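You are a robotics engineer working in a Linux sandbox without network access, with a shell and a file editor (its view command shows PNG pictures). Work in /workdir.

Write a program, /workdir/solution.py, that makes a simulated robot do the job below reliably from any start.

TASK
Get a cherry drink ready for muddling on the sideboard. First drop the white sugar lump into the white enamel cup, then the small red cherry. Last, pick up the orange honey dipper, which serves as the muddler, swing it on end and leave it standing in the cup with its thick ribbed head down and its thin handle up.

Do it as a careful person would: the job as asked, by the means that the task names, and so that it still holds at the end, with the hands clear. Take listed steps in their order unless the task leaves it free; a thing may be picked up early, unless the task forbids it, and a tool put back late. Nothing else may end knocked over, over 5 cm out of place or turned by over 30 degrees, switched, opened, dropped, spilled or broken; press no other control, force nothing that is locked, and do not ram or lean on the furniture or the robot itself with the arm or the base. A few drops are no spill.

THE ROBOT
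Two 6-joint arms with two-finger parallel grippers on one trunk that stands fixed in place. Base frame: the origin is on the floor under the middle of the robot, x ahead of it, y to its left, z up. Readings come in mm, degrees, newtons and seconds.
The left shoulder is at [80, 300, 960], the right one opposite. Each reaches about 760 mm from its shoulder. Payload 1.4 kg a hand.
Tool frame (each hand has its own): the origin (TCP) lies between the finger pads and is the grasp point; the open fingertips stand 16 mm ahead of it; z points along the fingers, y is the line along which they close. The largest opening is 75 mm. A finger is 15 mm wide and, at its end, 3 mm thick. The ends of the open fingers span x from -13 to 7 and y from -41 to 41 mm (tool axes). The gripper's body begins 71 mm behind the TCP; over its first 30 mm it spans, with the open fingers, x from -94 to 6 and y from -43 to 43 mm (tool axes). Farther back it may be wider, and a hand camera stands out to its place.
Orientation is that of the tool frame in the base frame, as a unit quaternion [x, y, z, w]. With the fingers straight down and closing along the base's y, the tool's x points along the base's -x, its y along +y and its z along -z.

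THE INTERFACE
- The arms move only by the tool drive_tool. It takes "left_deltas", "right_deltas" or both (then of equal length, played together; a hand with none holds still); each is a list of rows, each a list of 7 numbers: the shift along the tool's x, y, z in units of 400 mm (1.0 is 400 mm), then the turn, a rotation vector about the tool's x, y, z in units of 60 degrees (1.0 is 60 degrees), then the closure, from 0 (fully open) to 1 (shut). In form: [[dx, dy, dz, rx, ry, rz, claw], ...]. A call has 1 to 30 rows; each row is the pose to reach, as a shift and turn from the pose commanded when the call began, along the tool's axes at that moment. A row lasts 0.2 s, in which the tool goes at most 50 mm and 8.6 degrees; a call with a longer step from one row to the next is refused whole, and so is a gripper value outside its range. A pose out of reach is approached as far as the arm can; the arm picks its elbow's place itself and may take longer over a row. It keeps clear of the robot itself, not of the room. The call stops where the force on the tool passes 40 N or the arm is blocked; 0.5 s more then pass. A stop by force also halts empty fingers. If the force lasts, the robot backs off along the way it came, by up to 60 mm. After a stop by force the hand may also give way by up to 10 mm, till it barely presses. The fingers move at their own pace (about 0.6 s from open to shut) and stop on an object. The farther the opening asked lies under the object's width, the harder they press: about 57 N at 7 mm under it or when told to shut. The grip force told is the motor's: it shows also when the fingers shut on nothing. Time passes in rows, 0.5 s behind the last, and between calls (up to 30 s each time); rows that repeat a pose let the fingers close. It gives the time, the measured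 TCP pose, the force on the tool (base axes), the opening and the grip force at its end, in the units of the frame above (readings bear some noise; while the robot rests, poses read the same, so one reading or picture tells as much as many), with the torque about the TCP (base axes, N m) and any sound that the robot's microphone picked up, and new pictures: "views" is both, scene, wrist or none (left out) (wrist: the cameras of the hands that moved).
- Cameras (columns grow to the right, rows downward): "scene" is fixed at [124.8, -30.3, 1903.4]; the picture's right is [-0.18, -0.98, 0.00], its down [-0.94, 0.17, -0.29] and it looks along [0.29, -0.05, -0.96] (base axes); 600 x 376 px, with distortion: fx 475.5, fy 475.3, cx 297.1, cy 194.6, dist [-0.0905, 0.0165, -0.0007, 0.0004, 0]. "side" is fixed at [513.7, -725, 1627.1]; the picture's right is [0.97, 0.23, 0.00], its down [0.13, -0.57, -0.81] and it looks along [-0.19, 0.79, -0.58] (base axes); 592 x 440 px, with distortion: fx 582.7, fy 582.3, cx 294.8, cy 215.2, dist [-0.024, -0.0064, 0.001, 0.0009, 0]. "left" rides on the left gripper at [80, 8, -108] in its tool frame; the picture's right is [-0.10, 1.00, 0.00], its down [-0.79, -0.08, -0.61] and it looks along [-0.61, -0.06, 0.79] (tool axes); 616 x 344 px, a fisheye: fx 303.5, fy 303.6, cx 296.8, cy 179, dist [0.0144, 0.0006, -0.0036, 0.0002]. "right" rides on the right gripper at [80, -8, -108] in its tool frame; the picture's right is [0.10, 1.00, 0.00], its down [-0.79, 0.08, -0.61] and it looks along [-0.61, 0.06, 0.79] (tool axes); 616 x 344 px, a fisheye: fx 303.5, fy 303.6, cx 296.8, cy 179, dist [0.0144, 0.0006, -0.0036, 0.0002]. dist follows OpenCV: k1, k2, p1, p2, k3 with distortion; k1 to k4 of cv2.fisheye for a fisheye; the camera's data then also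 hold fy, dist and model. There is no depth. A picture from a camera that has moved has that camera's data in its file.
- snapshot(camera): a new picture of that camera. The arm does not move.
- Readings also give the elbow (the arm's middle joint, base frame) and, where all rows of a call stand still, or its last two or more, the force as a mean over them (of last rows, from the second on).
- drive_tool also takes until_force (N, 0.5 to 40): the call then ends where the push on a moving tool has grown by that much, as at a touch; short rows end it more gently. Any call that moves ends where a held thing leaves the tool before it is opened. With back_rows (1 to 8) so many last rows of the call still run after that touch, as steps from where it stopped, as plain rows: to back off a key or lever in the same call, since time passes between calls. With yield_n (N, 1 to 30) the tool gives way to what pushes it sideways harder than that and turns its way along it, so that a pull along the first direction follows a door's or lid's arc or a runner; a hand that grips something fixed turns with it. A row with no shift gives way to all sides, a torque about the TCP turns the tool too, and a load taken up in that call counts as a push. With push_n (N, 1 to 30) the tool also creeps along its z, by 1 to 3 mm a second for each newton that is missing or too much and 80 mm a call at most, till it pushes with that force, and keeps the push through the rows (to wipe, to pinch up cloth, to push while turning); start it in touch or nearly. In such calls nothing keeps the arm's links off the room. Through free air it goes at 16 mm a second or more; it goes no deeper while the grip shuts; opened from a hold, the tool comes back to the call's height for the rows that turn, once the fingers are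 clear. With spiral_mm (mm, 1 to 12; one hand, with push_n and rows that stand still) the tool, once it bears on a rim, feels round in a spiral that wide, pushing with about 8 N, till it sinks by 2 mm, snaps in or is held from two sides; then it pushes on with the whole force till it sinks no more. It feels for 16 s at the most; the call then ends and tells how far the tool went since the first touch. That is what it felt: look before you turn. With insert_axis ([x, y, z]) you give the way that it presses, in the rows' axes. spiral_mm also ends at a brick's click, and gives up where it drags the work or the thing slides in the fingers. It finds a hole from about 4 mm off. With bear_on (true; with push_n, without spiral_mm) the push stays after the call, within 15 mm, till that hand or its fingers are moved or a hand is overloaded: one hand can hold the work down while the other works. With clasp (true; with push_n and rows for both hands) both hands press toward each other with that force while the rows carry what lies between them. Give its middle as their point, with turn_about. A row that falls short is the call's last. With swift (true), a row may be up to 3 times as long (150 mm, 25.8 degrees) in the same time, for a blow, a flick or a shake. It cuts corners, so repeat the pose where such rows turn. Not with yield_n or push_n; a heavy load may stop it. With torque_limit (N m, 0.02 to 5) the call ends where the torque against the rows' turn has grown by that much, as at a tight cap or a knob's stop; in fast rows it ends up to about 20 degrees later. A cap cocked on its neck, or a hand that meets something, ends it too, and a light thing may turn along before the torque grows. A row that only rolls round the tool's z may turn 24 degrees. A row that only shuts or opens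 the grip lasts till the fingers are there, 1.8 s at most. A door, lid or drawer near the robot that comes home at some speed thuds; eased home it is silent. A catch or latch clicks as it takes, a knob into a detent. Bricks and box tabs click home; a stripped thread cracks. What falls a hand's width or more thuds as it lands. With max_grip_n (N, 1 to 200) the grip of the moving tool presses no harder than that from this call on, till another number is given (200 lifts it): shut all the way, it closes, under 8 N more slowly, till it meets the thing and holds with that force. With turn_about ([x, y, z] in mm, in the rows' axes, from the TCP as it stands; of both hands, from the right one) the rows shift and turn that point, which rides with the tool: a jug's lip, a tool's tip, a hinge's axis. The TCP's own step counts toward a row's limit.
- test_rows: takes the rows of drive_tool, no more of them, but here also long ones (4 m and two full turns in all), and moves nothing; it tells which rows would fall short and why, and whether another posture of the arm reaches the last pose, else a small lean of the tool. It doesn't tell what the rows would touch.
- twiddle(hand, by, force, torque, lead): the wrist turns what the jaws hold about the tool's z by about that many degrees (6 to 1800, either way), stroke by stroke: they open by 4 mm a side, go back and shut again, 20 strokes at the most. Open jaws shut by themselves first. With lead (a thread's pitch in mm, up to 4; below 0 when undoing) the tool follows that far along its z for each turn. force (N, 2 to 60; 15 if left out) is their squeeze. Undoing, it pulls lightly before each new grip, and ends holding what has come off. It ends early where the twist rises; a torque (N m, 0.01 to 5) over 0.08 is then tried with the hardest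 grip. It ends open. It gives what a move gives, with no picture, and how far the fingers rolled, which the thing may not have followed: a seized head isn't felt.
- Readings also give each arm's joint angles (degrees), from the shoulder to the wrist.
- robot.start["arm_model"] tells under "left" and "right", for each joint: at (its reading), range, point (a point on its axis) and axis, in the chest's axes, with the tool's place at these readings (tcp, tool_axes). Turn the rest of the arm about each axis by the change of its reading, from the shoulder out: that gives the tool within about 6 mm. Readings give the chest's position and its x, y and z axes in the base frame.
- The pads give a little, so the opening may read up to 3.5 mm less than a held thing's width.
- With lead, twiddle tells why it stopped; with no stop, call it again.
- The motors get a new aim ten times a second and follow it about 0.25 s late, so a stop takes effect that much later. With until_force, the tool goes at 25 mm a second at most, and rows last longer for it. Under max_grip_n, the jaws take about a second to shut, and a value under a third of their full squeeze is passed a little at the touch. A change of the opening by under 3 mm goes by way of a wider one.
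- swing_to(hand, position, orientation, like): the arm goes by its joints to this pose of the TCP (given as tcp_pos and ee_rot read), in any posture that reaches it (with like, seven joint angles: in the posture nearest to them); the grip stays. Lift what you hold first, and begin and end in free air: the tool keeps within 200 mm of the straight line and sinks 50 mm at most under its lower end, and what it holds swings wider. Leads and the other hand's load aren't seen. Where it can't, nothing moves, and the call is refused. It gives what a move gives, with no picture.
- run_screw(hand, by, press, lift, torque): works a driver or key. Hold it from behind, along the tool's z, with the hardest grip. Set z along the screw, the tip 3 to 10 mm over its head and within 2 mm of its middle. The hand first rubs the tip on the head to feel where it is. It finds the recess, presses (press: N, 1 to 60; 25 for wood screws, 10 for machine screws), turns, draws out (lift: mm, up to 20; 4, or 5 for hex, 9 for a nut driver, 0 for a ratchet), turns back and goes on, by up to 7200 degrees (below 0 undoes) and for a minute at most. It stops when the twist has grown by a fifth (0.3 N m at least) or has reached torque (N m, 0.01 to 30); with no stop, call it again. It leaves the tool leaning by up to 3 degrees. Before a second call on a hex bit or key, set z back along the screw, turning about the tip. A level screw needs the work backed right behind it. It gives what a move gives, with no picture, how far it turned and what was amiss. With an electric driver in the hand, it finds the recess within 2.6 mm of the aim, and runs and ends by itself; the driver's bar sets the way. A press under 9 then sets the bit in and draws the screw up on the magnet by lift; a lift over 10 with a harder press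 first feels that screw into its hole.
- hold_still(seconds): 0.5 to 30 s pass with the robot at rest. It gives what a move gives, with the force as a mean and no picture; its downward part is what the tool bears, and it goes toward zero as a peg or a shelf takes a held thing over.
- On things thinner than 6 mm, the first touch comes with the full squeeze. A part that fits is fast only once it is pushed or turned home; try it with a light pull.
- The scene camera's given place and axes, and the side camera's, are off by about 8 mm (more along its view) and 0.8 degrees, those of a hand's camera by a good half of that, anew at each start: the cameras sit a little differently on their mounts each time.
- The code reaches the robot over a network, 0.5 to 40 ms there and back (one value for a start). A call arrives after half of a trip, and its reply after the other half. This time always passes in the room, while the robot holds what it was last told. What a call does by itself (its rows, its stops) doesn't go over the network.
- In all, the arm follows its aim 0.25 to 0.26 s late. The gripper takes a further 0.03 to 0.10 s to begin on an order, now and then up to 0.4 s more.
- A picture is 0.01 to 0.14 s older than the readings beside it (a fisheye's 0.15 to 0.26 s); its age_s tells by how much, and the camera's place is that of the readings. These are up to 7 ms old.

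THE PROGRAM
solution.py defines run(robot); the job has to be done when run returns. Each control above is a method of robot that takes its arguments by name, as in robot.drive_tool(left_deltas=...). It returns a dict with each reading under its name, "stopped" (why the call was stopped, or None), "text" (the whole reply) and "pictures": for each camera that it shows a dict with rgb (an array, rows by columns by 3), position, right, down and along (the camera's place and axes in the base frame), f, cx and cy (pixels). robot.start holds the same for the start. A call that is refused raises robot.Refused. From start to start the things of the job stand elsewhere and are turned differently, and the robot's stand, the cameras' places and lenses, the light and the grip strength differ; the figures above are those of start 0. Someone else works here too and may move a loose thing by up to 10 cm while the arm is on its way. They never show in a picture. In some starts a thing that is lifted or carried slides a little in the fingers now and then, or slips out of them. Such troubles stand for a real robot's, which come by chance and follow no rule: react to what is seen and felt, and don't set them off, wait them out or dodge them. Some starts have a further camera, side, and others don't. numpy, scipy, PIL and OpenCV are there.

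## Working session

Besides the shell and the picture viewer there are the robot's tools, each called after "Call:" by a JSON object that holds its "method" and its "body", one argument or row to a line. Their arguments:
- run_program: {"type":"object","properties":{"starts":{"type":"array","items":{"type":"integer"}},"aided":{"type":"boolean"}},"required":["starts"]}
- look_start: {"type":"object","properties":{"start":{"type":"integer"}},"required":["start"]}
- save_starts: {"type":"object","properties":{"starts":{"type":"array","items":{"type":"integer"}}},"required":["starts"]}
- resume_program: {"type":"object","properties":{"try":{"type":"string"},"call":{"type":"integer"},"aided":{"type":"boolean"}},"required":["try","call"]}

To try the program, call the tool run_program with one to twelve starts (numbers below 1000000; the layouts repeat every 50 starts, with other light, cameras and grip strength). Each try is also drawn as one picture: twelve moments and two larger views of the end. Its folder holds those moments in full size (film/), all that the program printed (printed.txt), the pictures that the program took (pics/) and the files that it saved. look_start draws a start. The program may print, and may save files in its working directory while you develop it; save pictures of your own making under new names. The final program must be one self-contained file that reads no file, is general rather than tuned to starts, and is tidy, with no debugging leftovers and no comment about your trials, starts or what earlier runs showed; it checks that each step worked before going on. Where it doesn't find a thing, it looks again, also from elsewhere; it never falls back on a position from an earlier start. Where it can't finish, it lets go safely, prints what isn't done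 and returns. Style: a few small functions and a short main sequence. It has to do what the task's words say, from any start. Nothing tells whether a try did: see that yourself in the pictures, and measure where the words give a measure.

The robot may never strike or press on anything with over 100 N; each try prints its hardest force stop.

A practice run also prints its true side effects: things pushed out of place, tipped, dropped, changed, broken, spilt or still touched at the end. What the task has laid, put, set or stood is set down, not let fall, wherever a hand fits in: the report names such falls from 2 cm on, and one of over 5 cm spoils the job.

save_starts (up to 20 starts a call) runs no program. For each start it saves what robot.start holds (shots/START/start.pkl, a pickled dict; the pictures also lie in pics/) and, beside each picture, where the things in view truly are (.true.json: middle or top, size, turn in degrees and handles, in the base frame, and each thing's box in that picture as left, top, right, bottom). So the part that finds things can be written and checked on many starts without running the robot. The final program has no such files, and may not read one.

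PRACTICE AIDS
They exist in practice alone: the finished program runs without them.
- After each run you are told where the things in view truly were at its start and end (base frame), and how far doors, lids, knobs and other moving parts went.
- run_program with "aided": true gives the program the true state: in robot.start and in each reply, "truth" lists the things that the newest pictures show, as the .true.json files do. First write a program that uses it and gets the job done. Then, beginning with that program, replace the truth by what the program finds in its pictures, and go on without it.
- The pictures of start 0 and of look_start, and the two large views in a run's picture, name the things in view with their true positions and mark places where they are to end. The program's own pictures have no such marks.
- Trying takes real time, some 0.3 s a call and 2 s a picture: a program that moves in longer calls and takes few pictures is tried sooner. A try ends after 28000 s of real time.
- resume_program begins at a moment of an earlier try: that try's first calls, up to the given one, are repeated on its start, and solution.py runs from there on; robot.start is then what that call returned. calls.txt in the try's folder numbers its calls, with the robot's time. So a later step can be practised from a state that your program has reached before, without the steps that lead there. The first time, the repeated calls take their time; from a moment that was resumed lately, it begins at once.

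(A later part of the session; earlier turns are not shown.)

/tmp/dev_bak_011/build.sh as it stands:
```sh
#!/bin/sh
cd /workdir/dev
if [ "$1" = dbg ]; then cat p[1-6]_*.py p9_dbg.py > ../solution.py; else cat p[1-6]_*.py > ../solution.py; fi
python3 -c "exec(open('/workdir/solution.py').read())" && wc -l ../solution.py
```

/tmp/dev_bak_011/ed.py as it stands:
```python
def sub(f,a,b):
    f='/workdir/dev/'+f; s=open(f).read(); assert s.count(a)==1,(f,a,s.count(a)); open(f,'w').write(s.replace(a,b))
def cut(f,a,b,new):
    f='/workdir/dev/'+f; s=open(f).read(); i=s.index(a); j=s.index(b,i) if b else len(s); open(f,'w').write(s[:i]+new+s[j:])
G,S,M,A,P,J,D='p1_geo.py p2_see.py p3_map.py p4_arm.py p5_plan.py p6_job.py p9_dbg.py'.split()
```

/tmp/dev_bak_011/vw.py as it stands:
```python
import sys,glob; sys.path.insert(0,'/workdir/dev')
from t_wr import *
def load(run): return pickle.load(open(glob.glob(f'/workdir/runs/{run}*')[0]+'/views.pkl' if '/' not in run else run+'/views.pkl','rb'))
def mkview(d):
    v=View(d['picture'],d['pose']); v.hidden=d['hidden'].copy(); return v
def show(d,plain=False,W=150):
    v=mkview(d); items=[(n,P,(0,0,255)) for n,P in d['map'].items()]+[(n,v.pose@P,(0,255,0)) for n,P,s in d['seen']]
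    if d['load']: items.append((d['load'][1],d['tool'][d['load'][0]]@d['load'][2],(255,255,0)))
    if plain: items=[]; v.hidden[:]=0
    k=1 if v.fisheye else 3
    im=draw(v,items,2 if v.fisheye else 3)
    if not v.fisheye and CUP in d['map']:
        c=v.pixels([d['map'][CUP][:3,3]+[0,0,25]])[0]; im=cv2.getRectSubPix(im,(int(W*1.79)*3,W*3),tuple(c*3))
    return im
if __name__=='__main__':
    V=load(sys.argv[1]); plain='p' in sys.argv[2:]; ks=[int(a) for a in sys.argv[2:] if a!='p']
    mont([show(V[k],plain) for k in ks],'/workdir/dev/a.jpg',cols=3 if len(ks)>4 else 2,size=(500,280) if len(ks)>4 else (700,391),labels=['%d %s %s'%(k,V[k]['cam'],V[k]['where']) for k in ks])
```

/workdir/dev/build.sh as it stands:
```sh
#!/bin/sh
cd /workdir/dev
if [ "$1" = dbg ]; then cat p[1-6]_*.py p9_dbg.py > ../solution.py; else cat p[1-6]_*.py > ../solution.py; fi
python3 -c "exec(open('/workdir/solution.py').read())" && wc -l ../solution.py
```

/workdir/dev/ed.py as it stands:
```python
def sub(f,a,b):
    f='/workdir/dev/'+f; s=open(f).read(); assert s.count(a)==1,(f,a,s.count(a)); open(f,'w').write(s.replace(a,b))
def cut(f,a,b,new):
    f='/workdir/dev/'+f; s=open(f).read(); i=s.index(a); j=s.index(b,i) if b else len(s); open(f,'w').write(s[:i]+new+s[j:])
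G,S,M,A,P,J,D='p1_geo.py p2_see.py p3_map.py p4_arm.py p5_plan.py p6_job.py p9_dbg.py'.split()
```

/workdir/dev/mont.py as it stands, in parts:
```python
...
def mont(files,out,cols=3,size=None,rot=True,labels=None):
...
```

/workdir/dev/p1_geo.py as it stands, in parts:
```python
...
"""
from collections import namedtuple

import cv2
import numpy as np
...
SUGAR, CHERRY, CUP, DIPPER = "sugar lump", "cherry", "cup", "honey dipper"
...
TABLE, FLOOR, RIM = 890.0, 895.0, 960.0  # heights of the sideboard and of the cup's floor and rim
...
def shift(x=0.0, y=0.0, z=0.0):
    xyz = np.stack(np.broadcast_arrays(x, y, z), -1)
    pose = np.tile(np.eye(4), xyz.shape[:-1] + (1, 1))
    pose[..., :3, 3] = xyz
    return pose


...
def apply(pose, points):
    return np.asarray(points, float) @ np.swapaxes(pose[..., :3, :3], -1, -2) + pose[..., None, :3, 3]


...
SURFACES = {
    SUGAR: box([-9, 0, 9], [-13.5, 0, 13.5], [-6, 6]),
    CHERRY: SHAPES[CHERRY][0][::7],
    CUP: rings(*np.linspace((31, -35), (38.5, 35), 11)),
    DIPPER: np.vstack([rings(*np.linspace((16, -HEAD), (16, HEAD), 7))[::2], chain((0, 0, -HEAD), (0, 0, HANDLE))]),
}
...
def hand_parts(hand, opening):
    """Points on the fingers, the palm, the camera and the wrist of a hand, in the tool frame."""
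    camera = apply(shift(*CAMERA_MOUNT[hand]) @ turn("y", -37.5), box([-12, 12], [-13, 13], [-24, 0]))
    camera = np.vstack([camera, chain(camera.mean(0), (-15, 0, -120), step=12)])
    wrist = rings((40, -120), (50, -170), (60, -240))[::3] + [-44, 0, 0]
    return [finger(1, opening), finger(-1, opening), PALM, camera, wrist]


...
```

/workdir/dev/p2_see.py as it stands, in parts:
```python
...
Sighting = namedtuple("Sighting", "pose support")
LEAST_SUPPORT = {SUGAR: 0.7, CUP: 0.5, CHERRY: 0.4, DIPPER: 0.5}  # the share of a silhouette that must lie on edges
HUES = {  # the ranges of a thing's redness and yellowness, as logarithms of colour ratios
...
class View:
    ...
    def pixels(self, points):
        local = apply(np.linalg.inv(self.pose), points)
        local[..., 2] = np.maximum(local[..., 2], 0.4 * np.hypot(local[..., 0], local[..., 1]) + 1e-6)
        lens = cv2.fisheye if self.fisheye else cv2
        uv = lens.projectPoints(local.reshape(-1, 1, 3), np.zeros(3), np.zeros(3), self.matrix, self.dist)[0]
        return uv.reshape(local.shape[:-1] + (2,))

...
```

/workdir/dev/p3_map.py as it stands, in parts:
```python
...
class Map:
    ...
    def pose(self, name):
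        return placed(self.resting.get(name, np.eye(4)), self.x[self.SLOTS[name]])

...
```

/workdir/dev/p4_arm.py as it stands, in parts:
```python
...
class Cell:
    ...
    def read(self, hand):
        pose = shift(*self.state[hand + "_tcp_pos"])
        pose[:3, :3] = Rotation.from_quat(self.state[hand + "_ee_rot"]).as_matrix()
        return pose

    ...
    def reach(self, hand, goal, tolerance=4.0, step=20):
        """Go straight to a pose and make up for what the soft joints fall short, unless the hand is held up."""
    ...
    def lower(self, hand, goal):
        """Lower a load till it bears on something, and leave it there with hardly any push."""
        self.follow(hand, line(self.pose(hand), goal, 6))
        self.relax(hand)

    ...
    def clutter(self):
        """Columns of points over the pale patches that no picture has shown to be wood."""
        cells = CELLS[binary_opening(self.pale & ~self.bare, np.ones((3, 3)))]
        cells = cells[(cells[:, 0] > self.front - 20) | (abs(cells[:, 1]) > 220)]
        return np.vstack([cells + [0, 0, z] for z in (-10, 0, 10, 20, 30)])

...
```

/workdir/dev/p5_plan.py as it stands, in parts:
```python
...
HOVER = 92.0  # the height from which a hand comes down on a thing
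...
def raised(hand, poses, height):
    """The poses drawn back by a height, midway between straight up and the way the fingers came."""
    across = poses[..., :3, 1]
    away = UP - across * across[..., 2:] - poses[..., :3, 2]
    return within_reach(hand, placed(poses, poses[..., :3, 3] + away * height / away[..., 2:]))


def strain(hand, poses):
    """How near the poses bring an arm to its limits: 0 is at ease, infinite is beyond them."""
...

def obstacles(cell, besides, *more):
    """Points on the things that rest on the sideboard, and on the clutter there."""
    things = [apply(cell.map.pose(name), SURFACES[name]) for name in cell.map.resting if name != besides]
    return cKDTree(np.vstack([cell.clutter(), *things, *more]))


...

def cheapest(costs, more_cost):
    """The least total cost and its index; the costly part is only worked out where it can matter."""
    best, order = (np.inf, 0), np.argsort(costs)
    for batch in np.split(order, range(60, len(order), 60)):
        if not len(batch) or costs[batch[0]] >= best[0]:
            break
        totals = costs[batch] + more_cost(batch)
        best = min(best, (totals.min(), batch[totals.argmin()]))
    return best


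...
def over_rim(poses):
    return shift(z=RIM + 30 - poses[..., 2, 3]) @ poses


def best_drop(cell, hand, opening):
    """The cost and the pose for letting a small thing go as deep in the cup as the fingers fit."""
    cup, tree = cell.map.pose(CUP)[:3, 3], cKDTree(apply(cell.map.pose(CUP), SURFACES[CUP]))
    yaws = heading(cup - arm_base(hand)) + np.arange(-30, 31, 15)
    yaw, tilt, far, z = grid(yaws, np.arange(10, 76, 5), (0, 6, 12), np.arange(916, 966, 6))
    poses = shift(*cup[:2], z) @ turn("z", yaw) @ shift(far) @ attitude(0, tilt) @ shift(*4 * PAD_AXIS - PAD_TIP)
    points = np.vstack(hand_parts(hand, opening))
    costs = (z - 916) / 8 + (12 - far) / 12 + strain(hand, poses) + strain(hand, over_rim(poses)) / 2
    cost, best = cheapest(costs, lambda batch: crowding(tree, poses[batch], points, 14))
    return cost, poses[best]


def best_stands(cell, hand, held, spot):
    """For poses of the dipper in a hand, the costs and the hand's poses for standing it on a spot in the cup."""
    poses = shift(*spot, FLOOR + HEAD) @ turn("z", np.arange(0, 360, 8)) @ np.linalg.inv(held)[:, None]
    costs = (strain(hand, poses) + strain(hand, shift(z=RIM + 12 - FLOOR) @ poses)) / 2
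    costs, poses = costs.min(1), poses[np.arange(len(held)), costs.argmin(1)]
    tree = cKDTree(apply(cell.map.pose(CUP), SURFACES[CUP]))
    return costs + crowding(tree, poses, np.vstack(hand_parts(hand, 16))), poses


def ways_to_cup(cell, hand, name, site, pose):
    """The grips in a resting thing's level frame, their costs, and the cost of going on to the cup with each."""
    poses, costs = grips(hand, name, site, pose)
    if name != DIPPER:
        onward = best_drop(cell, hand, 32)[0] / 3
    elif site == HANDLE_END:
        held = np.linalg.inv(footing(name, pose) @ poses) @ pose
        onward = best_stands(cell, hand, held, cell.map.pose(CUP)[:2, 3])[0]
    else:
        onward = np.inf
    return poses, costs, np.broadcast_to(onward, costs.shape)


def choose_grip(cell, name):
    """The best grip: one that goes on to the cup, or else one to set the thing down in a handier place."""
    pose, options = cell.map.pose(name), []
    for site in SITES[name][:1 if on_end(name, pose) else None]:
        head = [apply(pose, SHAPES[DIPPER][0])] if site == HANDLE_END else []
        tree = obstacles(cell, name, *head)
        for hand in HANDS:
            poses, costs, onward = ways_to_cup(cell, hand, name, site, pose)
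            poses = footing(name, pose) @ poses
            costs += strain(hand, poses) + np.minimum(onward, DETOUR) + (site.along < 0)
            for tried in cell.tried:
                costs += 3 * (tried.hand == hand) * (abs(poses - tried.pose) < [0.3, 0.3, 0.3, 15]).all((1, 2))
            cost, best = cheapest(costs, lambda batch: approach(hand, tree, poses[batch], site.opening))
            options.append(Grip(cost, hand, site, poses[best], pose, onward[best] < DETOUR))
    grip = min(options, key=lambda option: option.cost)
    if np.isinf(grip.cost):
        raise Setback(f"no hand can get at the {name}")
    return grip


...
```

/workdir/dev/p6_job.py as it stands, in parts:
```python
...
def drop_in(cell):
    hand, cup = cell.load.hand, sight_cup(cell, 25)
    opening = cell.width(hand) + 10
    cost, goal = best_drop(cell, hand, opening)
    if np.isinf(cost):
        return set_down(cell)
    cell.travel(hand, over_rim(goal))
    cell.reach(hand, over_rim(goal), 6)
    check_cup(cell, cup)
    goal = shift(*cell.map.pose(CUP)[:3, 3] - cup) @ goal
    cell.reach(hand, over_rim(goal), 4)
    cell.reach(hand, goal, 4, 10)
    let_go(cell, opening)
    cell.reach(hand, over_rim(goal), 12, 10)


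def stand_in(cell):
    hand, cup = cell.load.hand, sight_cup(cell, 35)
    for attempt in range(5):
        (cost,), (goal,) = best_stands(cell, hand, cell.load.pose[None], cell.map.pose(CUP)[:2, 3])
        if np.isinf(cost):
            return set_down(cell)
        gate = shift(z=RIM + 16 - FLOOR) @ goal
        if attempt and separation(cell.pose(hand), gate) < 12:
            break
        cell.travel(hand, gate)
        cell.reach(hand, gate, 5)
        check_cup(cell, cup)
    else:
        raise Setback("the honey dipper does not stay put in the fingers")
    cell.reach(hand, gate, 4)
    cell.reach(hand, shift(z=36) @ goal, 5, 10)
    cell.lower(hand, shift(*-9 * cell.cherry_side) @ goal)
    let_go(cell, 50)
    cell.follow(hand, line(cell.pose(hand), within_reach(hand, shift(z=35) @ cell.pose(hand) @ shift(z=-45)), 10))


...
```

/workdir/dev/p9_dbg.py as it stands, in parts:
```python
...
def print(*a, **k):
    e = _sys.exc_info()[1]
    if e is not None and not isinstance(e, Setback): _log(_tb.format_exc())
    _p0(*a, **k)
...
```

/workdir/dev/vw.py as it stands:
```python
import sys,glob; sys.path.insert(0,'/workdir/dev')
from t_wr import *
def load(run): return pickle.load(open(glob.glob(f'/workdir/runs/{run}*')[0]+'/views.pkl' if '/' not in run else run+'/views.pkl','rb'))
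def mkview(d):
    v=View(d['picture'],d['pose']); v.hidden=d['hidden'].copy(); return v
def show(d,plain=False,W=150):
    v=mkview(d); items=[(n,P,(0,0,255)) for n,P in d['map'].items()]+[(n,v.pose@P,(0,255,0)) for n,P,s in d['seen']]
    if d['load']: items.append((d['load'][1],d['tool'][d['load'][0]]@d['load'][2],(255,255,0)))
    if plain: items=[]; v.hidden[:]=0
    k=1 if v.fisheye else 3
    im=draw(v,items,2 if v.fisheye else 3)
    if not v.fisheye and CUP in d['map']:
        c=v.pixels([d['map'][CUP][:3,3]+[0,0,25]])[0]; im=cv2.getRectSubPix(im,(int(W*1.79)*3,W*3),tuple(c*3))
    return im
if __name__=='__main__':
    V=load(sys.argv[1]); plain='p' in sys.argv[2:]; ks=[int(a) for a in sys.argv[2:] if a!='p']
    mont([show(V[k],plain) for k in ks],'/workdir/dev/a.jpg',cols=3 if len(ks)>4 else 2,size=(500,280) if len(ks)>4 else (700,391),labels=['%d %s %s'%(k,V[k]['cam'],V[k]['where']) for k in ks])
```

View /workdir/dev/a.jpg

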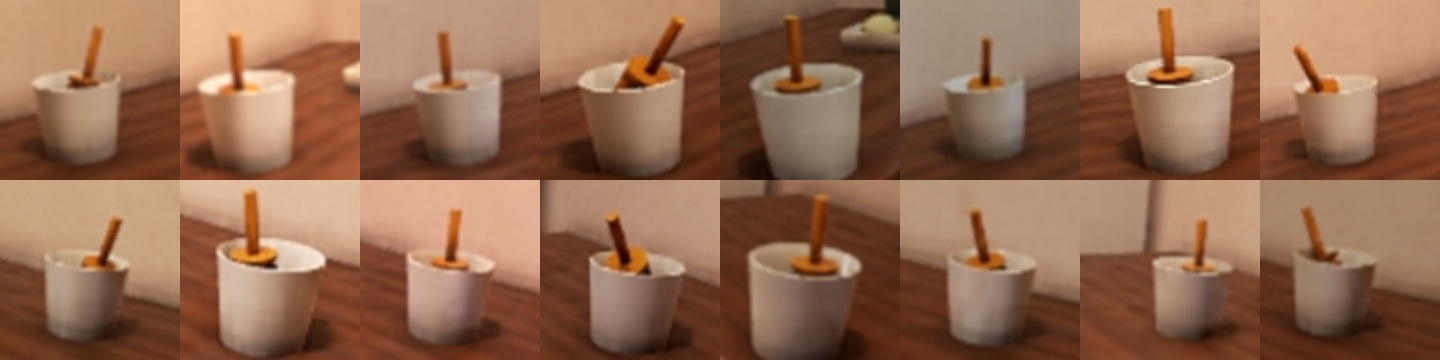

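```bash
cd /workdir && for s in 15 19 17; do echo == $s; grep -n -E 'lower<stand_in|let_go<stand_in' -B1 runs/014_start$s/log.txt | cut -c1-150 | tail -4; grep -o 'side([^)]*)' runs/014_start$s/log.txt | tail -4 | tr '\n' ' '; grep -E 'T:.*(che|sug)' runs/014_start$s/log.txt | grep -E 'is_in_cup' | sed 's/.*T://' | cut -c1-130; done; python3 - <<'E'
import sys,glob; sys.path.insert(0,'/workdir/dev')
from vw import *
ims=[]
for r in sorted(glob.glob('/workdir/runs/01[34]_start*')):
    V=load(r); D=[d for d in V if d['cam']=='scene' and d['where'].endswith('search<is_in_cup')]
    d=D[1]; v=mkview(d); t=d['truth']; c=v.pixels([d['map'][CUP][:3,3]])[0]
    ims.append(cv2.resize(cv2.getRectSubPix(d['picture']['rgb'],(60,60),tuple(c))[...,::-1],(180,180),interpolation=cv2.INTER_CUBIC))
    c0=np.array(t[CUP]['centre']); e=V[-1]['truth']
    print(r[-11:],'sug',(t[SUGAR]['centre']-c0)+[0,0,31],int(t[SUGAR]['yaw']),'che',t[CHERRY]['centre']-c0+[0,0,31],'| end hon',np.array(e[DIPPER]['centre'])-e[CUP]['centre']+[0,0,31],e[DIPPER]['tilt'],e[DIPPER]['foot_top_z'])
mont(ims,'/workdir/dev/a.jpg',cols=8,size=(180,180))
E
```

```text
== 15
176-   SHORT ["right joints allow a turn about the tool's z of: [110.0, -120.0]"] (47 30 87 -20 44 8) (48 31 88 -17 44 8) [48.5, 29.6, 0.0, 101.7, -34
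177:#239 t252 relax<lower<stand_in r n2 at (525 40 1005) err (-2.7 -0.8 -21.4 -2.5 2.4 0.1) lead (-2 1 -11) el88 low 21.1 F (0 -0 1) w 9.5 34.6  
178-   SHORT ["right joints allow a turn about the tool's z of: [110.0, -120.0]"] (47 30 88 -21 44 8) (47 29 87 -22 44 8) [48.5, 29.6, 0.0, 101.8, -34
179:#240 t253 set_opening<let_go<stand_in r n1 at (525 39 1003) err (-0.6 -0.8 -2.5 -0.4 0.3 -0.1) lead (-1 2 -8) el88 low 19.5 F (0 1 2) w 49.5 0.0  
side(1.0 0.0) side(1.0 0.0) side(1.0 0.0) side(-0.9 -0.5) sug(538 41 900 0 894)
 | Sche e1.1 s0.80 side(-0.9 -0.5) | Scup e0.8 s1.00 | Shon e0.3 s1.00 | Lche e5.3 s0.95 | Lcup e1.2 s0.94 | Lhon e1.3 s0.86 | Rch
che(541 45 916 20 901)
sug(539 42 900 0 894) che(547 49 916 41 900) hon(510 41 963 125 912)
== 19
228:#319 t315 lower<stand_in l n7 at (663 15 998) err (2.4 -3.3 18.7 -1.1 -2.4 0.3) lead (-1 4 -6) el64 low 23.5 F (5 -3 2) w 12.1 33.2  
229-   SHORT ["left joints allow a turn about the tool's z of: [120.0, -110.0]"] (-27 42 63 -4 -5 -1) (-26 43 64 -3 -5 -1) [28.4, 41.4, 0.0, 77.5, -21
230:#320 t316 relax<lower<stand_in l n1 at (663 14 998) err (-0.9 2.0 -4.3 0.4 0.6 -0.3) lead (-0 2 -2) el64 low 23.6 F (2 -1 -0) w 12.1 33.4  
231:#321 t317 set_opening<let_go<stand_in l n1 at (663 14 998) err (-0.0 0.1 0.0 -0.0 0.0 0.0) lead (-0 2 -2) el64 low 29.6 F (1 -2 -0) w 50.2 0.1  
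side(0.2 -1.0) side(0.2 -1.0) side(0.1 -1.0) side(-0.4 0.9) sug(677 -4 900 0 894)
 | Sche e1.5 s0.95 side(-0.4 0.9) | Scup e0.6 s1.00 | Shon e0.3 s0.95 | Lche e4.9 s0.95 | Lhon e3.9 s0.94 | Lcup e2.1 s0.88 | Rhon
sug(675 4 900 0 894) che(674 -19 902 134 884)
che(674 -23 902 142 885) hon(672 5 957 90 906)
== 17
146-   SHORT ["right joints allow a turn about the tool's z of: [100.0, -130.0]"] (31 38 64 4 30 10) (31 39 66 6 29 11) [30.7, 37.6, 0.0, 78.6, -8.8, 
147:#205 t204 relax<lower<stand_in r n2 at (641 -45 1014) err (-2.9 0.3 -24.8 -1.3 2.9 0.4) lead (-3 2 -12) el65 low 37.6 F (-4 -2 -0) w 9.1 36.5  
148-   SHORT ["right joints allow a turn about the tool's z of: [100.0, -130.0]"] (31 38 64 4 30 10) (31 37 63 3 30 10) [30.6, 37.6, 0.0, 78.8, -9.3, 
149:#206 t205 set_opening<let_go<stand_in r n1 at (640 -43 1013) err (-0.3 1.2 -0.2 0.1 -0.0 0.2) lead (-3 0 -12) el65 low 49.7 F (0 -1 0) w 49.6 0.1 
side(0.7 -0.7) side(0.7 -0.7) side(-0.9 -0.3) side(-0.9 -0.3) sug(646 -55 900 180 894)
 side(-0.9 -0.3) | Scup e0.4 s1.00 | Shon e0.5 s0.93 | Sche e2.9 s0.80 | Lche e5.6 s0.93 | Lcup e1.0 s0.90 | Lhon e2.3 s0.97 | Rcu
che(646 -56 916 20 901)
sug(636 -51 900 180 894) che(656 -57 904 15 890) hon(632 -46 959 109 906)
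/013_start0 sug [-7.  5.  6.] -122 che [  6. -19.  11.] | end hon [-6.  8. 62.] 90 [906.0, 1006.0]
/013_start1 sug [ 9. -4.  6.] 105 che [-12.  14.  11.] | end hon [13. -6. 65.] 72 [906.0, 1011.0]
/013_start2 sug [-5. 10.  6.] 61 che [ -9. -16.  10.] | end hon [ 3.  9. 62.] 90 [906.0, 1006.0]
/013_start5 sug [  6. -10.   9.] -165 che [-17.   5.  10.] | end hon [14.  6. 67.] 85 [908.0, 1014.0]
/013_start6 sug [17.  0. 13.] -86 che [ -2. -17.  10.] | end hon [-15.  -3.  70.] 97 [910.0, 1017.0]
/013_start7 sug [-15.   6.   9.] -76 che [ 6. 17. 10.] | end hon [  8. -13.  66.] 82 [908.0, 1012.0]
/013_start8 sug [2. 7. 6.] -101 che [-15. -11.   9.] | end hon [ 5.  6. 62.] 90 [906.0, 1006.0]
/013_start9 sug [-9.  2.  6.] 98 che [15.  7. 10.] | end hon [-10.   4.  62.] 90 [906.0, 1006.0]
014_start12 sug [ -3. -14.   6.] -110 che [-3.  7. 10.] | end hon [  2. -13.  64.] 90 [906.0, 1010.0]
014_start13 sug [7. 1. 6.] 47 che [ -9. -14.  10.] | end hon [-3. 15. 62.] 97 [904.0, 1009.0]
014_start14 sug [-6.  6.  6.] -106 che [-14. -13.  10.] | end hon [ 6.  5. 62.] 90 [906.0, 1006.0]
014_start15 sug [11. -5.  6.] -22 che [14. -1. 22.] | end hon [-17.  -5.  69.] 125 [912.0, 1015.0]
014_start16 sug [10. -4.  6.] -107 che [-17.  -5.  10.] | end hon [ 9.  0. 62.] 90 [906.0, 1006.0]
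014_start17 sug [ 7. -5.  6.] 170 che [ 7. -6. 22.] | end hon [-7.  4. 65.] 109 [906.0, 1011.0]
014_start18 sug [4. 3. 6.] -101 che [ -7. -18.  10.] | end hon [10.  4. 62.] 90 [906.0, 1006.0]
014_start19 sug [ 3. 16.  6.] 79 che [ 2. -7.  8.] | end hon [ 0. 17. 63.] 90 [906.0, 1008.0]
```

View /workdir/dev/a.jpg

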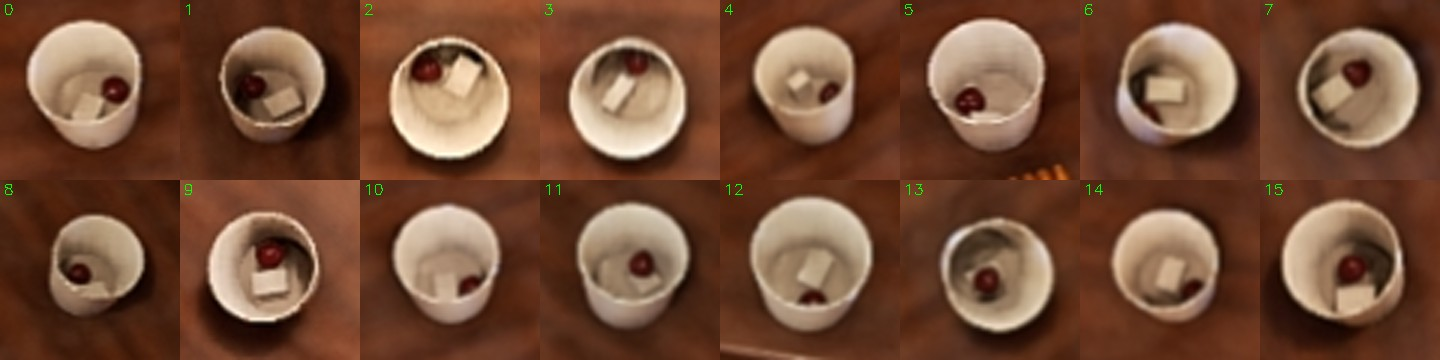

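```bash
cd /workdir && python3 - <<'E'
import sys; sys.path.insert(0,'/workdir/dev')
from ed import *
sub(S,"CUP: 0.5, CHERRY: 0.4","CUP: 0.6, CHERRY: 0.4")
sub(P,'''def best_drop(cell, hand, opening):
    """The cost and the pose for letting a small thing go as deep in the cup as the fingers fit."""
''','''def best_drop(cell, hand, name, opening):
    """The cost and the pose for letting go as deep in the cup as the fingers fit, the cherry beside the sugar."""
''')
sub(P,"np.arange(10, 76, 5), (0, 6, 12), np.arange(916, 966, 6))","np.arange(10, 76, 5), (-7, 0, 6, 12), np.arange(916, 966, 6))")
sub(P,"costs = (z - 916) / 8 + (12 - far) / 12 + strain(hand, poses) + strain(hand, over_rim(poses)) / 2",
"""costs = (z - 916) / 8 + abs(far - (12 if name == SUGAR else -7)) / 5
    costs += strain(hand, poses) + strain(hand, over_rim(poses)) / 2""")
sub(P,"best_drop(cell, hand, 32)[0] / 3","best_drop(cell, hand, name, 32)[0] / 3")
sub(J,"best_drop(cell, hand, opening)","best_drop(cell, hand, cell.load.name, opening)")
sub(J,'''    cell.reach(hand, shift(z=36) @ goal, 5, 10)
    cell.lower(hand, shift(*-9 * cell.cherry_side) @ goal)
''','''    beside = shift(*-14 * cell.cherry_side) @ goal
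    cell.reach(hand, shift(z=44) @ goal, 7, 10)
    cell.reach(hand, shift(z=36) @ beside, 5, 6)
    cell.lower(hand, beside)
''')
E
grep -n "best_drop" dev/*.py | grep -v "^dev/p[56]"; sh dev/build.sh dbg; (python3 dev/mock.py 19 2>&1 | tail -2 & python3 dev/mock.py 4 movecup 2>&1 | tail -2; wait)
```

```text
dev/t_x.py:14:    c,v=mk(i); cost,P=best_drop(c,hand,32); print(cost,P[:3,3]-c.map.pose(CUP)[:3,3],P[:3,2],apply(P,[PAD_TIP]))
1347 ../solution.py
19 OK  28s sug in r15 z962; HIT cup; che in r8 z930; set z912 t89; hon in r13 z896 t0 | 
4 OK  29s moved cup; sug in r13 z945; che in r8 z966; set z903 t-0; hon in r13 z895 t0 | Trying again: the cup is not where it was. / 
```

```bash
cd /workdir && grep -n "HIT" -B3 -A3 dev/mock.py | cut -c1-220 | head -30; grep -n -E "PLAN|drop_in|HIT" runs/m19/log.txt | cut -c1-175 | head -34
```

```text
66-                        s.held=(h,n,shift(0,-q[ok][0,1])@np.linalg.inv(T)@s.P[n]); w={SUGAR:17.6,CHERRY:21.1,DIPPER:9.4 if ok[0] else 30}[n]
67-                s.w[h]=w
68-            pts=apply(T,np.vstack(hand_parts(h,s.w[h]))); other=apply(s.T[OTHER[h]],np.vstack(hand_parts(OTHER[h],s.w[OTHER[h]])))
69:            if cKDTree(other).query(pts)[0].min()<58: s.note('HIT hand')
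70-            if s.held and s.held[0]==h: pts=np.vstack([pts,apply(s.P[s.held[1]],SURFACES[s.held[1]])])
71:            if (pts[pts[:,0]>310+s.off[0],2]<885).any(): s.note('HIT table')
72:            if (pts[pts[:,0]>200,1]>550+s.off[1]).any(): s.note('HIT wall')
73-            for n in list(s.P):
74-                if s.held and n==s.held[1] or n in s.inside and n!=DIPPER: continue
75:                if cKDTree(apply(s.P[n],SURFACES[n])).query(pts)[0].min()<2.5: s.note('HIT '+n[:3])
76-                if 'move'+n[:3] in s.ev and np.linalg.norm(T[:3,3]-s.P[n][:3,3])<s.rng.uniform(80,130) and n not in s.inside and s.rng.random()<.3: s.ev.discard('move'+n[:3]); s.move(n); s.note('moved '+n[:3])
77-        o=s.state(); o['stopped']=stop; return o
78-    def snapshot(s,camera):
18:PLAN sugar lump left direct 0 cost 2.9 tilt 44 bank 0 (-21 53 38 49 -21 -23)
26:PLAN sugar lump left direct 0 cost 3.1 tilt 48 bank 0 (-23 51 44 43 -26 -26)
39:#58 t23 travel<sight_cup<drop_in l n9 at (619 83 1005) err (-0.0 0.0 0.0 -0.0 0.0 0.0) lead (0 -0 0) el23 low 96.2 F (0 0 0) w 17.6 0  
43:#65 t24 travel<drop_in l n5 at (669 -10 1033) err (0.0 -0.0 -0.0 0.0 0.0 -0.0) lead (0 -0 0) el25 low 94.0 F (0 0 0) w 17.6 0  
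44:#66 t25 reach<drop_in l n3 at (672 -12 990) err (0.0 0.0 0.0 0.0 -0.0 0.0) lead (0 -0 0) el30 low 56.2 F (0 0 0) w 17.6 0  
45:#68 view18 left look<check_cup<drop_in T:
46:#70 view19 right look<check_cup<drop_in T: | Lcup e1.9 s1.00 | Rhon e0.2 s0.98 | Rche e0.1 s1.00 | Rcup e0.3 s0.94
47:#71 t26 reach<drop_in l n3 at (672 -12 968) err (0.0 -0.0 -0.0 -0.0 -0.0 -0.0) lead (0 -0 0) el35 low 34.5 F (0 0 0) w 17.6 0  
48:#72 t26 set_opening<let_go<drop_in l n1 at (672 -12 968) err (0.0 -0.0 0.0 0.0 0.0 0.0) lead (0 -0 0) el35 low 34.5 F (0 0 0) w 27.6 0  
49:#73 t26 reach<drop_in l n3 at (672 -12 990) err (-0.0 0.0 -0.0 0.0 0.0 0.0) lead (0 -0 0) el30 low 56.2 F (0 0 0) w 27.6 0  
56:PLAN cherry left direct 0 cost 2.6 tilt 24 bank 0 (-22 39 54 62 -3 -6)
57:PLAN cherry left direct 0 cost 2.6 tilt 24 bank 0 (-22 39 54 62 -3 -6)
70:#100 t36 travel<sight_cup<drop_in l n6 at (620 83 1005) err (0.0 0.0 0.0 -0.0 -0.0 0.0) lead (0 -0 0) el23 low 98.5 F (0 0 0) w 21.1 0  
74:#107 t37 travel<drop_in l n6 at (649 -5 1022) err (0.0 -0.0 -0.0 0.0 -0.0 0.0) lead (0 -0 0) el26 low 94.0 F (0 0 0) w 21.1 0  
75:#108 t38 reach<drop_in l n2 at (654 -8 990) err (-0.0 0.0 0.0 0.0 0.0 0.0) lead (0 -0 0) el22 low 69.7 F (0 0 0) w 21.1 0  
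76:#110 view31 left look<check_cup<drop_in T:
77:#112 view32 right look<check_cup<drop_in T: | Lcup e0.8 s1.00 | Rhon e0.2 s0.98 | Rcup e0.3 s0.94
78:#113 t39 reach<drop_in l n6 at (654 -8 933) err (0.0 -0.0 0.0 0.0 -0.0 -0.0) lead (0 -0 0) el38 low 13.0 F (0 0 0) w 21.1 0  
79:#114 t39 set_opening<let_go<drop_in l n1 at (654 -8 933) err (-0.0 0.0 -0.0 -0.0 0.0 0.0) lead (0 -0 0) el38 low 13.0 F (0 0 0) w 31.1 0  
80:#115 t40 reach<drop_in l n6 at (654 -8 990) err (-0.0 0.0 -0.0 0.0 0.0 -0.0) lead (0 -0 0) el22 low 69.7 F (0 0 0) w 31.1 0  
87:PLAN honey dipper right relay 61 cost 8.1 tilt 24 bank 0 (32 35 62 63 13 30)
95:PLAN honey dipper right relay 61 cost 8.1 tilt 24 bank 0 (32 35 62 63 13 30)
122:PLAN honey dipper right direct 61 cost 0.0 tilt 72 bank 0 (25 11 106 2 -51 -23)
123:PLAN honey dipper right direct 61 cost 0.0 tilt 72 bank 0 (25 11 106 2 -51 -23)
```

```bash
cd /workdir && python3 - <<'E'
import sys; sys.path.insert(0,'/workdir/dev')
from ed import *
cut(P,"def obstacles(","def cheapest(",'''def cup_gap(cell, points, hollow=True):
    """How far points are from the cup's wall or, if it does not count as hollow, from all of it."""
    x, y, z = np.moveaxis(points - cell.map.pose(CUP)[:3, 3], -1, 0)
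    out = np.hypot(x, y) - np.interp(z, (-35, 35), (31, 38.5))
    return np.hypot(out if hollow else np.maximum(out, 0), np.maximum(z - 35, 0))


def obstacles(cell, besides, *more):
    """A function that tells how far points are from the things on the sideboard and from the clutter there."""
    things = [apply(cell.map.pose(name), SURFACES[name]) for name in cell.map.resting if name not in (besides, CUP)]
    tree = cKDTree(np.vstack([cell.clutter(), *things, *more]))
    return lambda points: np.minimum(tree.query(points, distance_upper_bound=20)[0], cup_gap(cell, points, besides == CUP))


def crowding(gaps, poses, points, comfort=20):
    """How near these points of the tool come to the obstacles, and how far they stick out beside the robot."""
    points = apply(poses, points)
    gap = gaps(points).min(-1)
    outside = (abs(points[..., 1]) * (points[..., 0] > 180)).max(-1) - 340
    cost = (3 * np.maximum(comfort - gap, 0) / comfort) ** 2 + np.maximum(outside, 0) / 15
    return np.where((gap > 4) & (points[..., 2].min(-1) > TABLE - 3), cost, np.inf)


def approach(hand, gaps, poses, opening):
    """How crowded the way down to these poses is."""
    points = np.vstack(hand_parts(hand, opening))
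    way = [poses] + [raised(hand, poses, height) for height in (20, 45, 70, HOVER)]
    return np.max([crowding(gaps, above, points) for above in way], axis=0) + strain(hand, way[-1]) / 10


''')
sub(P,"    cup, tree = cell.map.pose(CUP)[:3, 3], cKDTree(apply(cell.map.pose(CUP), SURFACES[CUP]))\n","    cup = cell.map.pose(CUP)[:3, 3]\n")
sub(P,"crowding(tree, poses[batch], points, 14))","crowding(partial(cup_gap, cell), poses[batch], points, 14))")
sub(P,"""    tree = cKDTree(apply(cell.map.pose(CUP), SURFACES[CUP]))
    return costs + crowding(tree, poses,""","""    return costs + crowding(partial(cup_gap, cell), poses,""")
s=open('/workdir/dev/'+P).read()
i=s.index('def choose_grip'); s=s[:i]+s[i:].replace('tree','gaps'); open('/workdir/dev/'+P,'w').write(s)
sub(G,"from collections import namedtuple\n","from collections import namedtuple\nfrom functools import partial\n")
E
cat dev/t_plan.py; sed -n 1,40p dev/t_plan2.py
```

```text
import sys; sys.path.insert(0,'/workdir/dev')
from t_wr import *
for f in('p3_map','p4_arm','p5_plan'): exec(open(f'/workdir/dev/{f}.py').read())
class R_: pass
def mk(i):
    s=pickle.load(open(f'shots/{i}/start.pkl','rb')); r=R_(); r.start=s; c=Cell(r)
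    th={t['name']:t for k in('scene','side') for t in json.load(open(f'shots/{i}/pics/000_{k}.true.json'))['things']}
    p=s['pictures']['scene']; v=View(p,campose(p))
    for n in NM:
        c.map.put(NM[n],true_pose(th[n]),1)
        sn=match(v,NM[n],true_pose(th[n]),14)
        for part in SHAPES[NM[n]]: v.hide(apply(sn.pose,part))
    for h in HANDS:
        for part in [apply(c.pose(h),q) for q in hand_parts(h,75)]+links(h,c.pose(h)): v.hide(part)
    c.front=th['boiled potato dish']['centre'][0]-146; c.pale,c.bare=pale_and_bare(v); c.pale[:60,36:100]=0; c.missing=set()
    return c,v
def desc(g):
    P=g.pose; bank=np.degrees(np.arcsin(P[2,1])); tilt=np.degrees(np.arctan2(-P[2,0],-P[2,2]))
    return '%s%s c%.1f t%d b%d e%d'%(g.hand[0],'' if g.direct else '*%d'%g.site.along,g.cost,round(tilt),round(bank),joints_for(g.hand,P)[2])
def sim(c):
    out=[]
    for n in(SUGAR,CHERRY,DIPPER):
        for k in range(4):
            try:
                g=choose_grip(c,n); out.append(desc(g))
                if g.direct: break
                was=c.map.pose(n); c.load=Load(g.hand,n,np.linalg.inv(g.pose)@was,g)
                P=choose_handier_place(c); c.map.put(n,P@c.load.pose,1); c.load=None; out.append('->(%d,%d)'%tuple(c.map.pose(n)[:2,3]))
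            except Setback as e: out.append('FAIL '+str(e)); break
        else: out.append('FAIL loops')
        del c.map.resting[n]; out.append('|')
    return ' '.join(out)
if __name__=='__main__':
    ims=[]
    for i in range(40):
        c,v=mk(i); t=time.time(); cl=c.clutter()[c.clutter()[:,2]==905]; print(i,((abs(cl[:,1])<200)&(cl[:,0]<700)).sum(),((cl[:,1]<-230)&(cl[:,0]<700)).sum(),sim(c),'%.1fs'%(time.time()-t))
        im=v.rgb[...,::-1].astype(np.uint8).copy(); im[v.hidden>0]//=2
        for u in v.pixels(c.clutter()[c.clutter()[:,2]==905]): cv2.circle(im,tuple(u.round().astype(int).tolist()),1,(255,0,0),-1)
        ims.append(im)
    mont(ims[:20],'dev/a.jpg',cols=4,size=(375,235))
import sys; sys.path.insert(0,'/workdir/dev')
from t_plan import *
from multiprocessing import Pool
def job(a):
    i,seed=a; c,v=mk(i); rng=np.random.default_rng(abs(seed)*100+i); n=[SUGAR,CHERRY,DIPPER,CUP][seed%4]
    for _ in range(300*(seed>=0)):
        a=rng.uniform(0,6.3); Q=shift(*rng.uniform(40,100)*np.array([np.cos(a),np.sin(a)]))@c.map.pose(n); pts=apply(Q,SURFACES[n])
        r=min(np.linalg.norm(Q[:2,3]-[60,y]) for y in(300,-300))
        if pts[:,0].min()>c.front+15 and pts[:,0].max()<c.front+440 and r<(670 if n in(SUGAR,CHERRY) else 700) and obstacles(c,n).query(pts)[0].min()>20 and Q[1,3]<330: c.map.put(n,Q,1); break
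    s='%s %s r%d'%(n[:3],c.map.pose(n)[:2,3].round(),min(np.linalg.norm(c.map.pose(n)[:2,3]-[60,y]) for y in(300,-300)))
    return i,seed,s,sim(c)
if __name__=='__main__':
    R=Pool(2).map(job,[(i,s) for s in map(int,sys.argv[1:]) for i in range(40)])
    import re
    for r in R:
        if 'FAIL' in r[3] or max(map(float,re.findall(r' c([0-9.]+)',r[3])))>13: print(*r)
    print(len(R),sum('FAIL' in r[3] for r in R))
```

```bash
cd /workdir; wc -l dev/p*.py; cat dev/t_plan2.py; cat dev/t_plan.py
```

```text
  200 dev/p1_geo.py
  277 dev/p2_see.py
   68 dev/p3_map.py
  211 dev/p4_arm.py
  240 dev/p5_plan.py
  283 dev/p6_job.py
   76 dev/p9_dbg.py
 1355 total
import sys; sys.path.insert(0,'/workdir/dev')
from t_plan import *
from multiprocessing import Pool
def job(a):
    i,seed=a; c,v=mk(i); rng=np.random.default_rng(abs(seed)*100+i); n=[SUGAR,CHERRY,DIPPER,CUP][seed%4]
    for _ in range(300*(seed>=0)):
        a=rng.uniform(0,6.3); Q=shift(*rng.uniform(40,100)*np.array([np.cos(a),np.sin(a)]))@c.map.pose(n); pts=apply(Q,SURFACES[n])
        r=min(np.linalg.norm(Q[:2,3]-[60,y]) for y in(300,-300))
        if pts[:,0].min()>c.front+15 and pts[:,0].max()<c.front+440 and r<(670 if n in(SUGAR,CHERRY) else 700) and obstacles(c,n).query(pts)[0].min()>20 and Q[1,3]<330: c.map.put(n,Q,1); break
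    s='%s %s r%d'%(n[:3],c.map.pose(n)[:2,3].round(),min(np.linalg.norm(c.map.pose(n)[:2,3]-[60,y]) for y in(300,-300)))
    return i,seed,s,sim(c)
if __name__=='__main__':
    R=Pool(2).map(job,[(i,s) for s in map(int,sys.argv[1:]) for i in range(40)])
    import re
    for r in R:
        if 'FAIL' in r[3] or max(map(float,re.findall(r' c([0-9.]+)',r[3])))>13: print(*r)
    print(len(R),sum('FAIL' in r[3] for r in R))
import sys; sys.path.insert(0,'/workdir/dev')
from t_wr import *
for f in('p3_map','p4_arm','p5_plan'): exec(open(f'/workdir/dev/{f}.py').read())
class R_: pass
def mk(i):
    s=pickle.load(open(f'shots/{i}/start.pkl','rb')); r=R_(); r.start=s; c=Cell(r)
    th={t['name']:t for k in('scene','side') for t in json.load(open(f'shots/{i}/pics/000_{k}.true.json'))['things']}
    p=s['pictures']['scene']; v=View(p,campose(p))
    for n in NM:
        c.map.put(NM[n],true_pose(th[n]),1)
        sn=match(v,NM[n],true_pose(th[n]),14)
        for part in SHAPES[NM[n]]: v.hide(apply(sn.pose,part))
    for h in HANDS:
        for part in [apply(c.pose(h),q) for q in hand_parts(h,75)]+links(h,c.pose(h)): v.hide(part)
    c.front=th['boiled potato dish']['centre'][0]-146; c.pale,c.bare=pale_and_bare(v); c.pale[:60,36:100]=0; c.missing=set()
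    return c,v
def desc(g):
    P=g.pose; bank=np.degrees(np.arcsin(P[2,1])); tilt=np.degrees(np.arctan2(-P[2,0],-P[2,2]))
    return '%s%s c%.1f t%d b%d e%d'%(g.hand[0],'' if g.direct else '*%d'%g.site.along,g.cost,round(tilt),round(bank),joints_for(g.hand,P)[2])
def sim(c):
    out=[]
    for n in(SUGAR,CHERRY,DIPPER):
        for k in range(4):
            try:
                g=choose_grip(c,n); out.append(desc(g))
                if g.direct: break
                was=c.map.pose(n); c.load=Load(g.hand,n,np.linalg.inv(g.pose)@was,g)
                P=choose_handier_place(c); c.map.put(n,P@c.load.pose,1); c.load=None; out.append('->(%d,%d)'%tuple(c.map.pose(n)[:2,3]))
            except Setback as e: out.append('FAIL '+str(e)); break
        else: out.append('FAIL loops')
        del c.map.resting[n]; out.append('|')
    return ' '.join(out)
if __name__=='__main__':
    ims=[]
    for i in range(40):
        c,v=mk(i); t=time.time(); cl=c.clutter()[c.clutter()[:,2]==905]; print(i,((abs(cl[:,1])<200)&(cl[:,0]<700)).sum(),((cl[:,1]<-230)&(cl[:,0]<700)).sum(),sim(c),'%.1fs'%(time.time()-t))
        im=v.rgb[...,::-1].astype(np.uint8).copy(); im[v.hidden>0]//=2
        for u in v.pixels(c.clutter()[c.clutter()[:,2]==905]): cv2.circle(im,tuple(u.round().astype(int).tolist()),1,(255,0,0),-1)
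        ims.append(im)
    mont(ims[:20],'dev/a.jpg',cols=4,size=(375,235))
```

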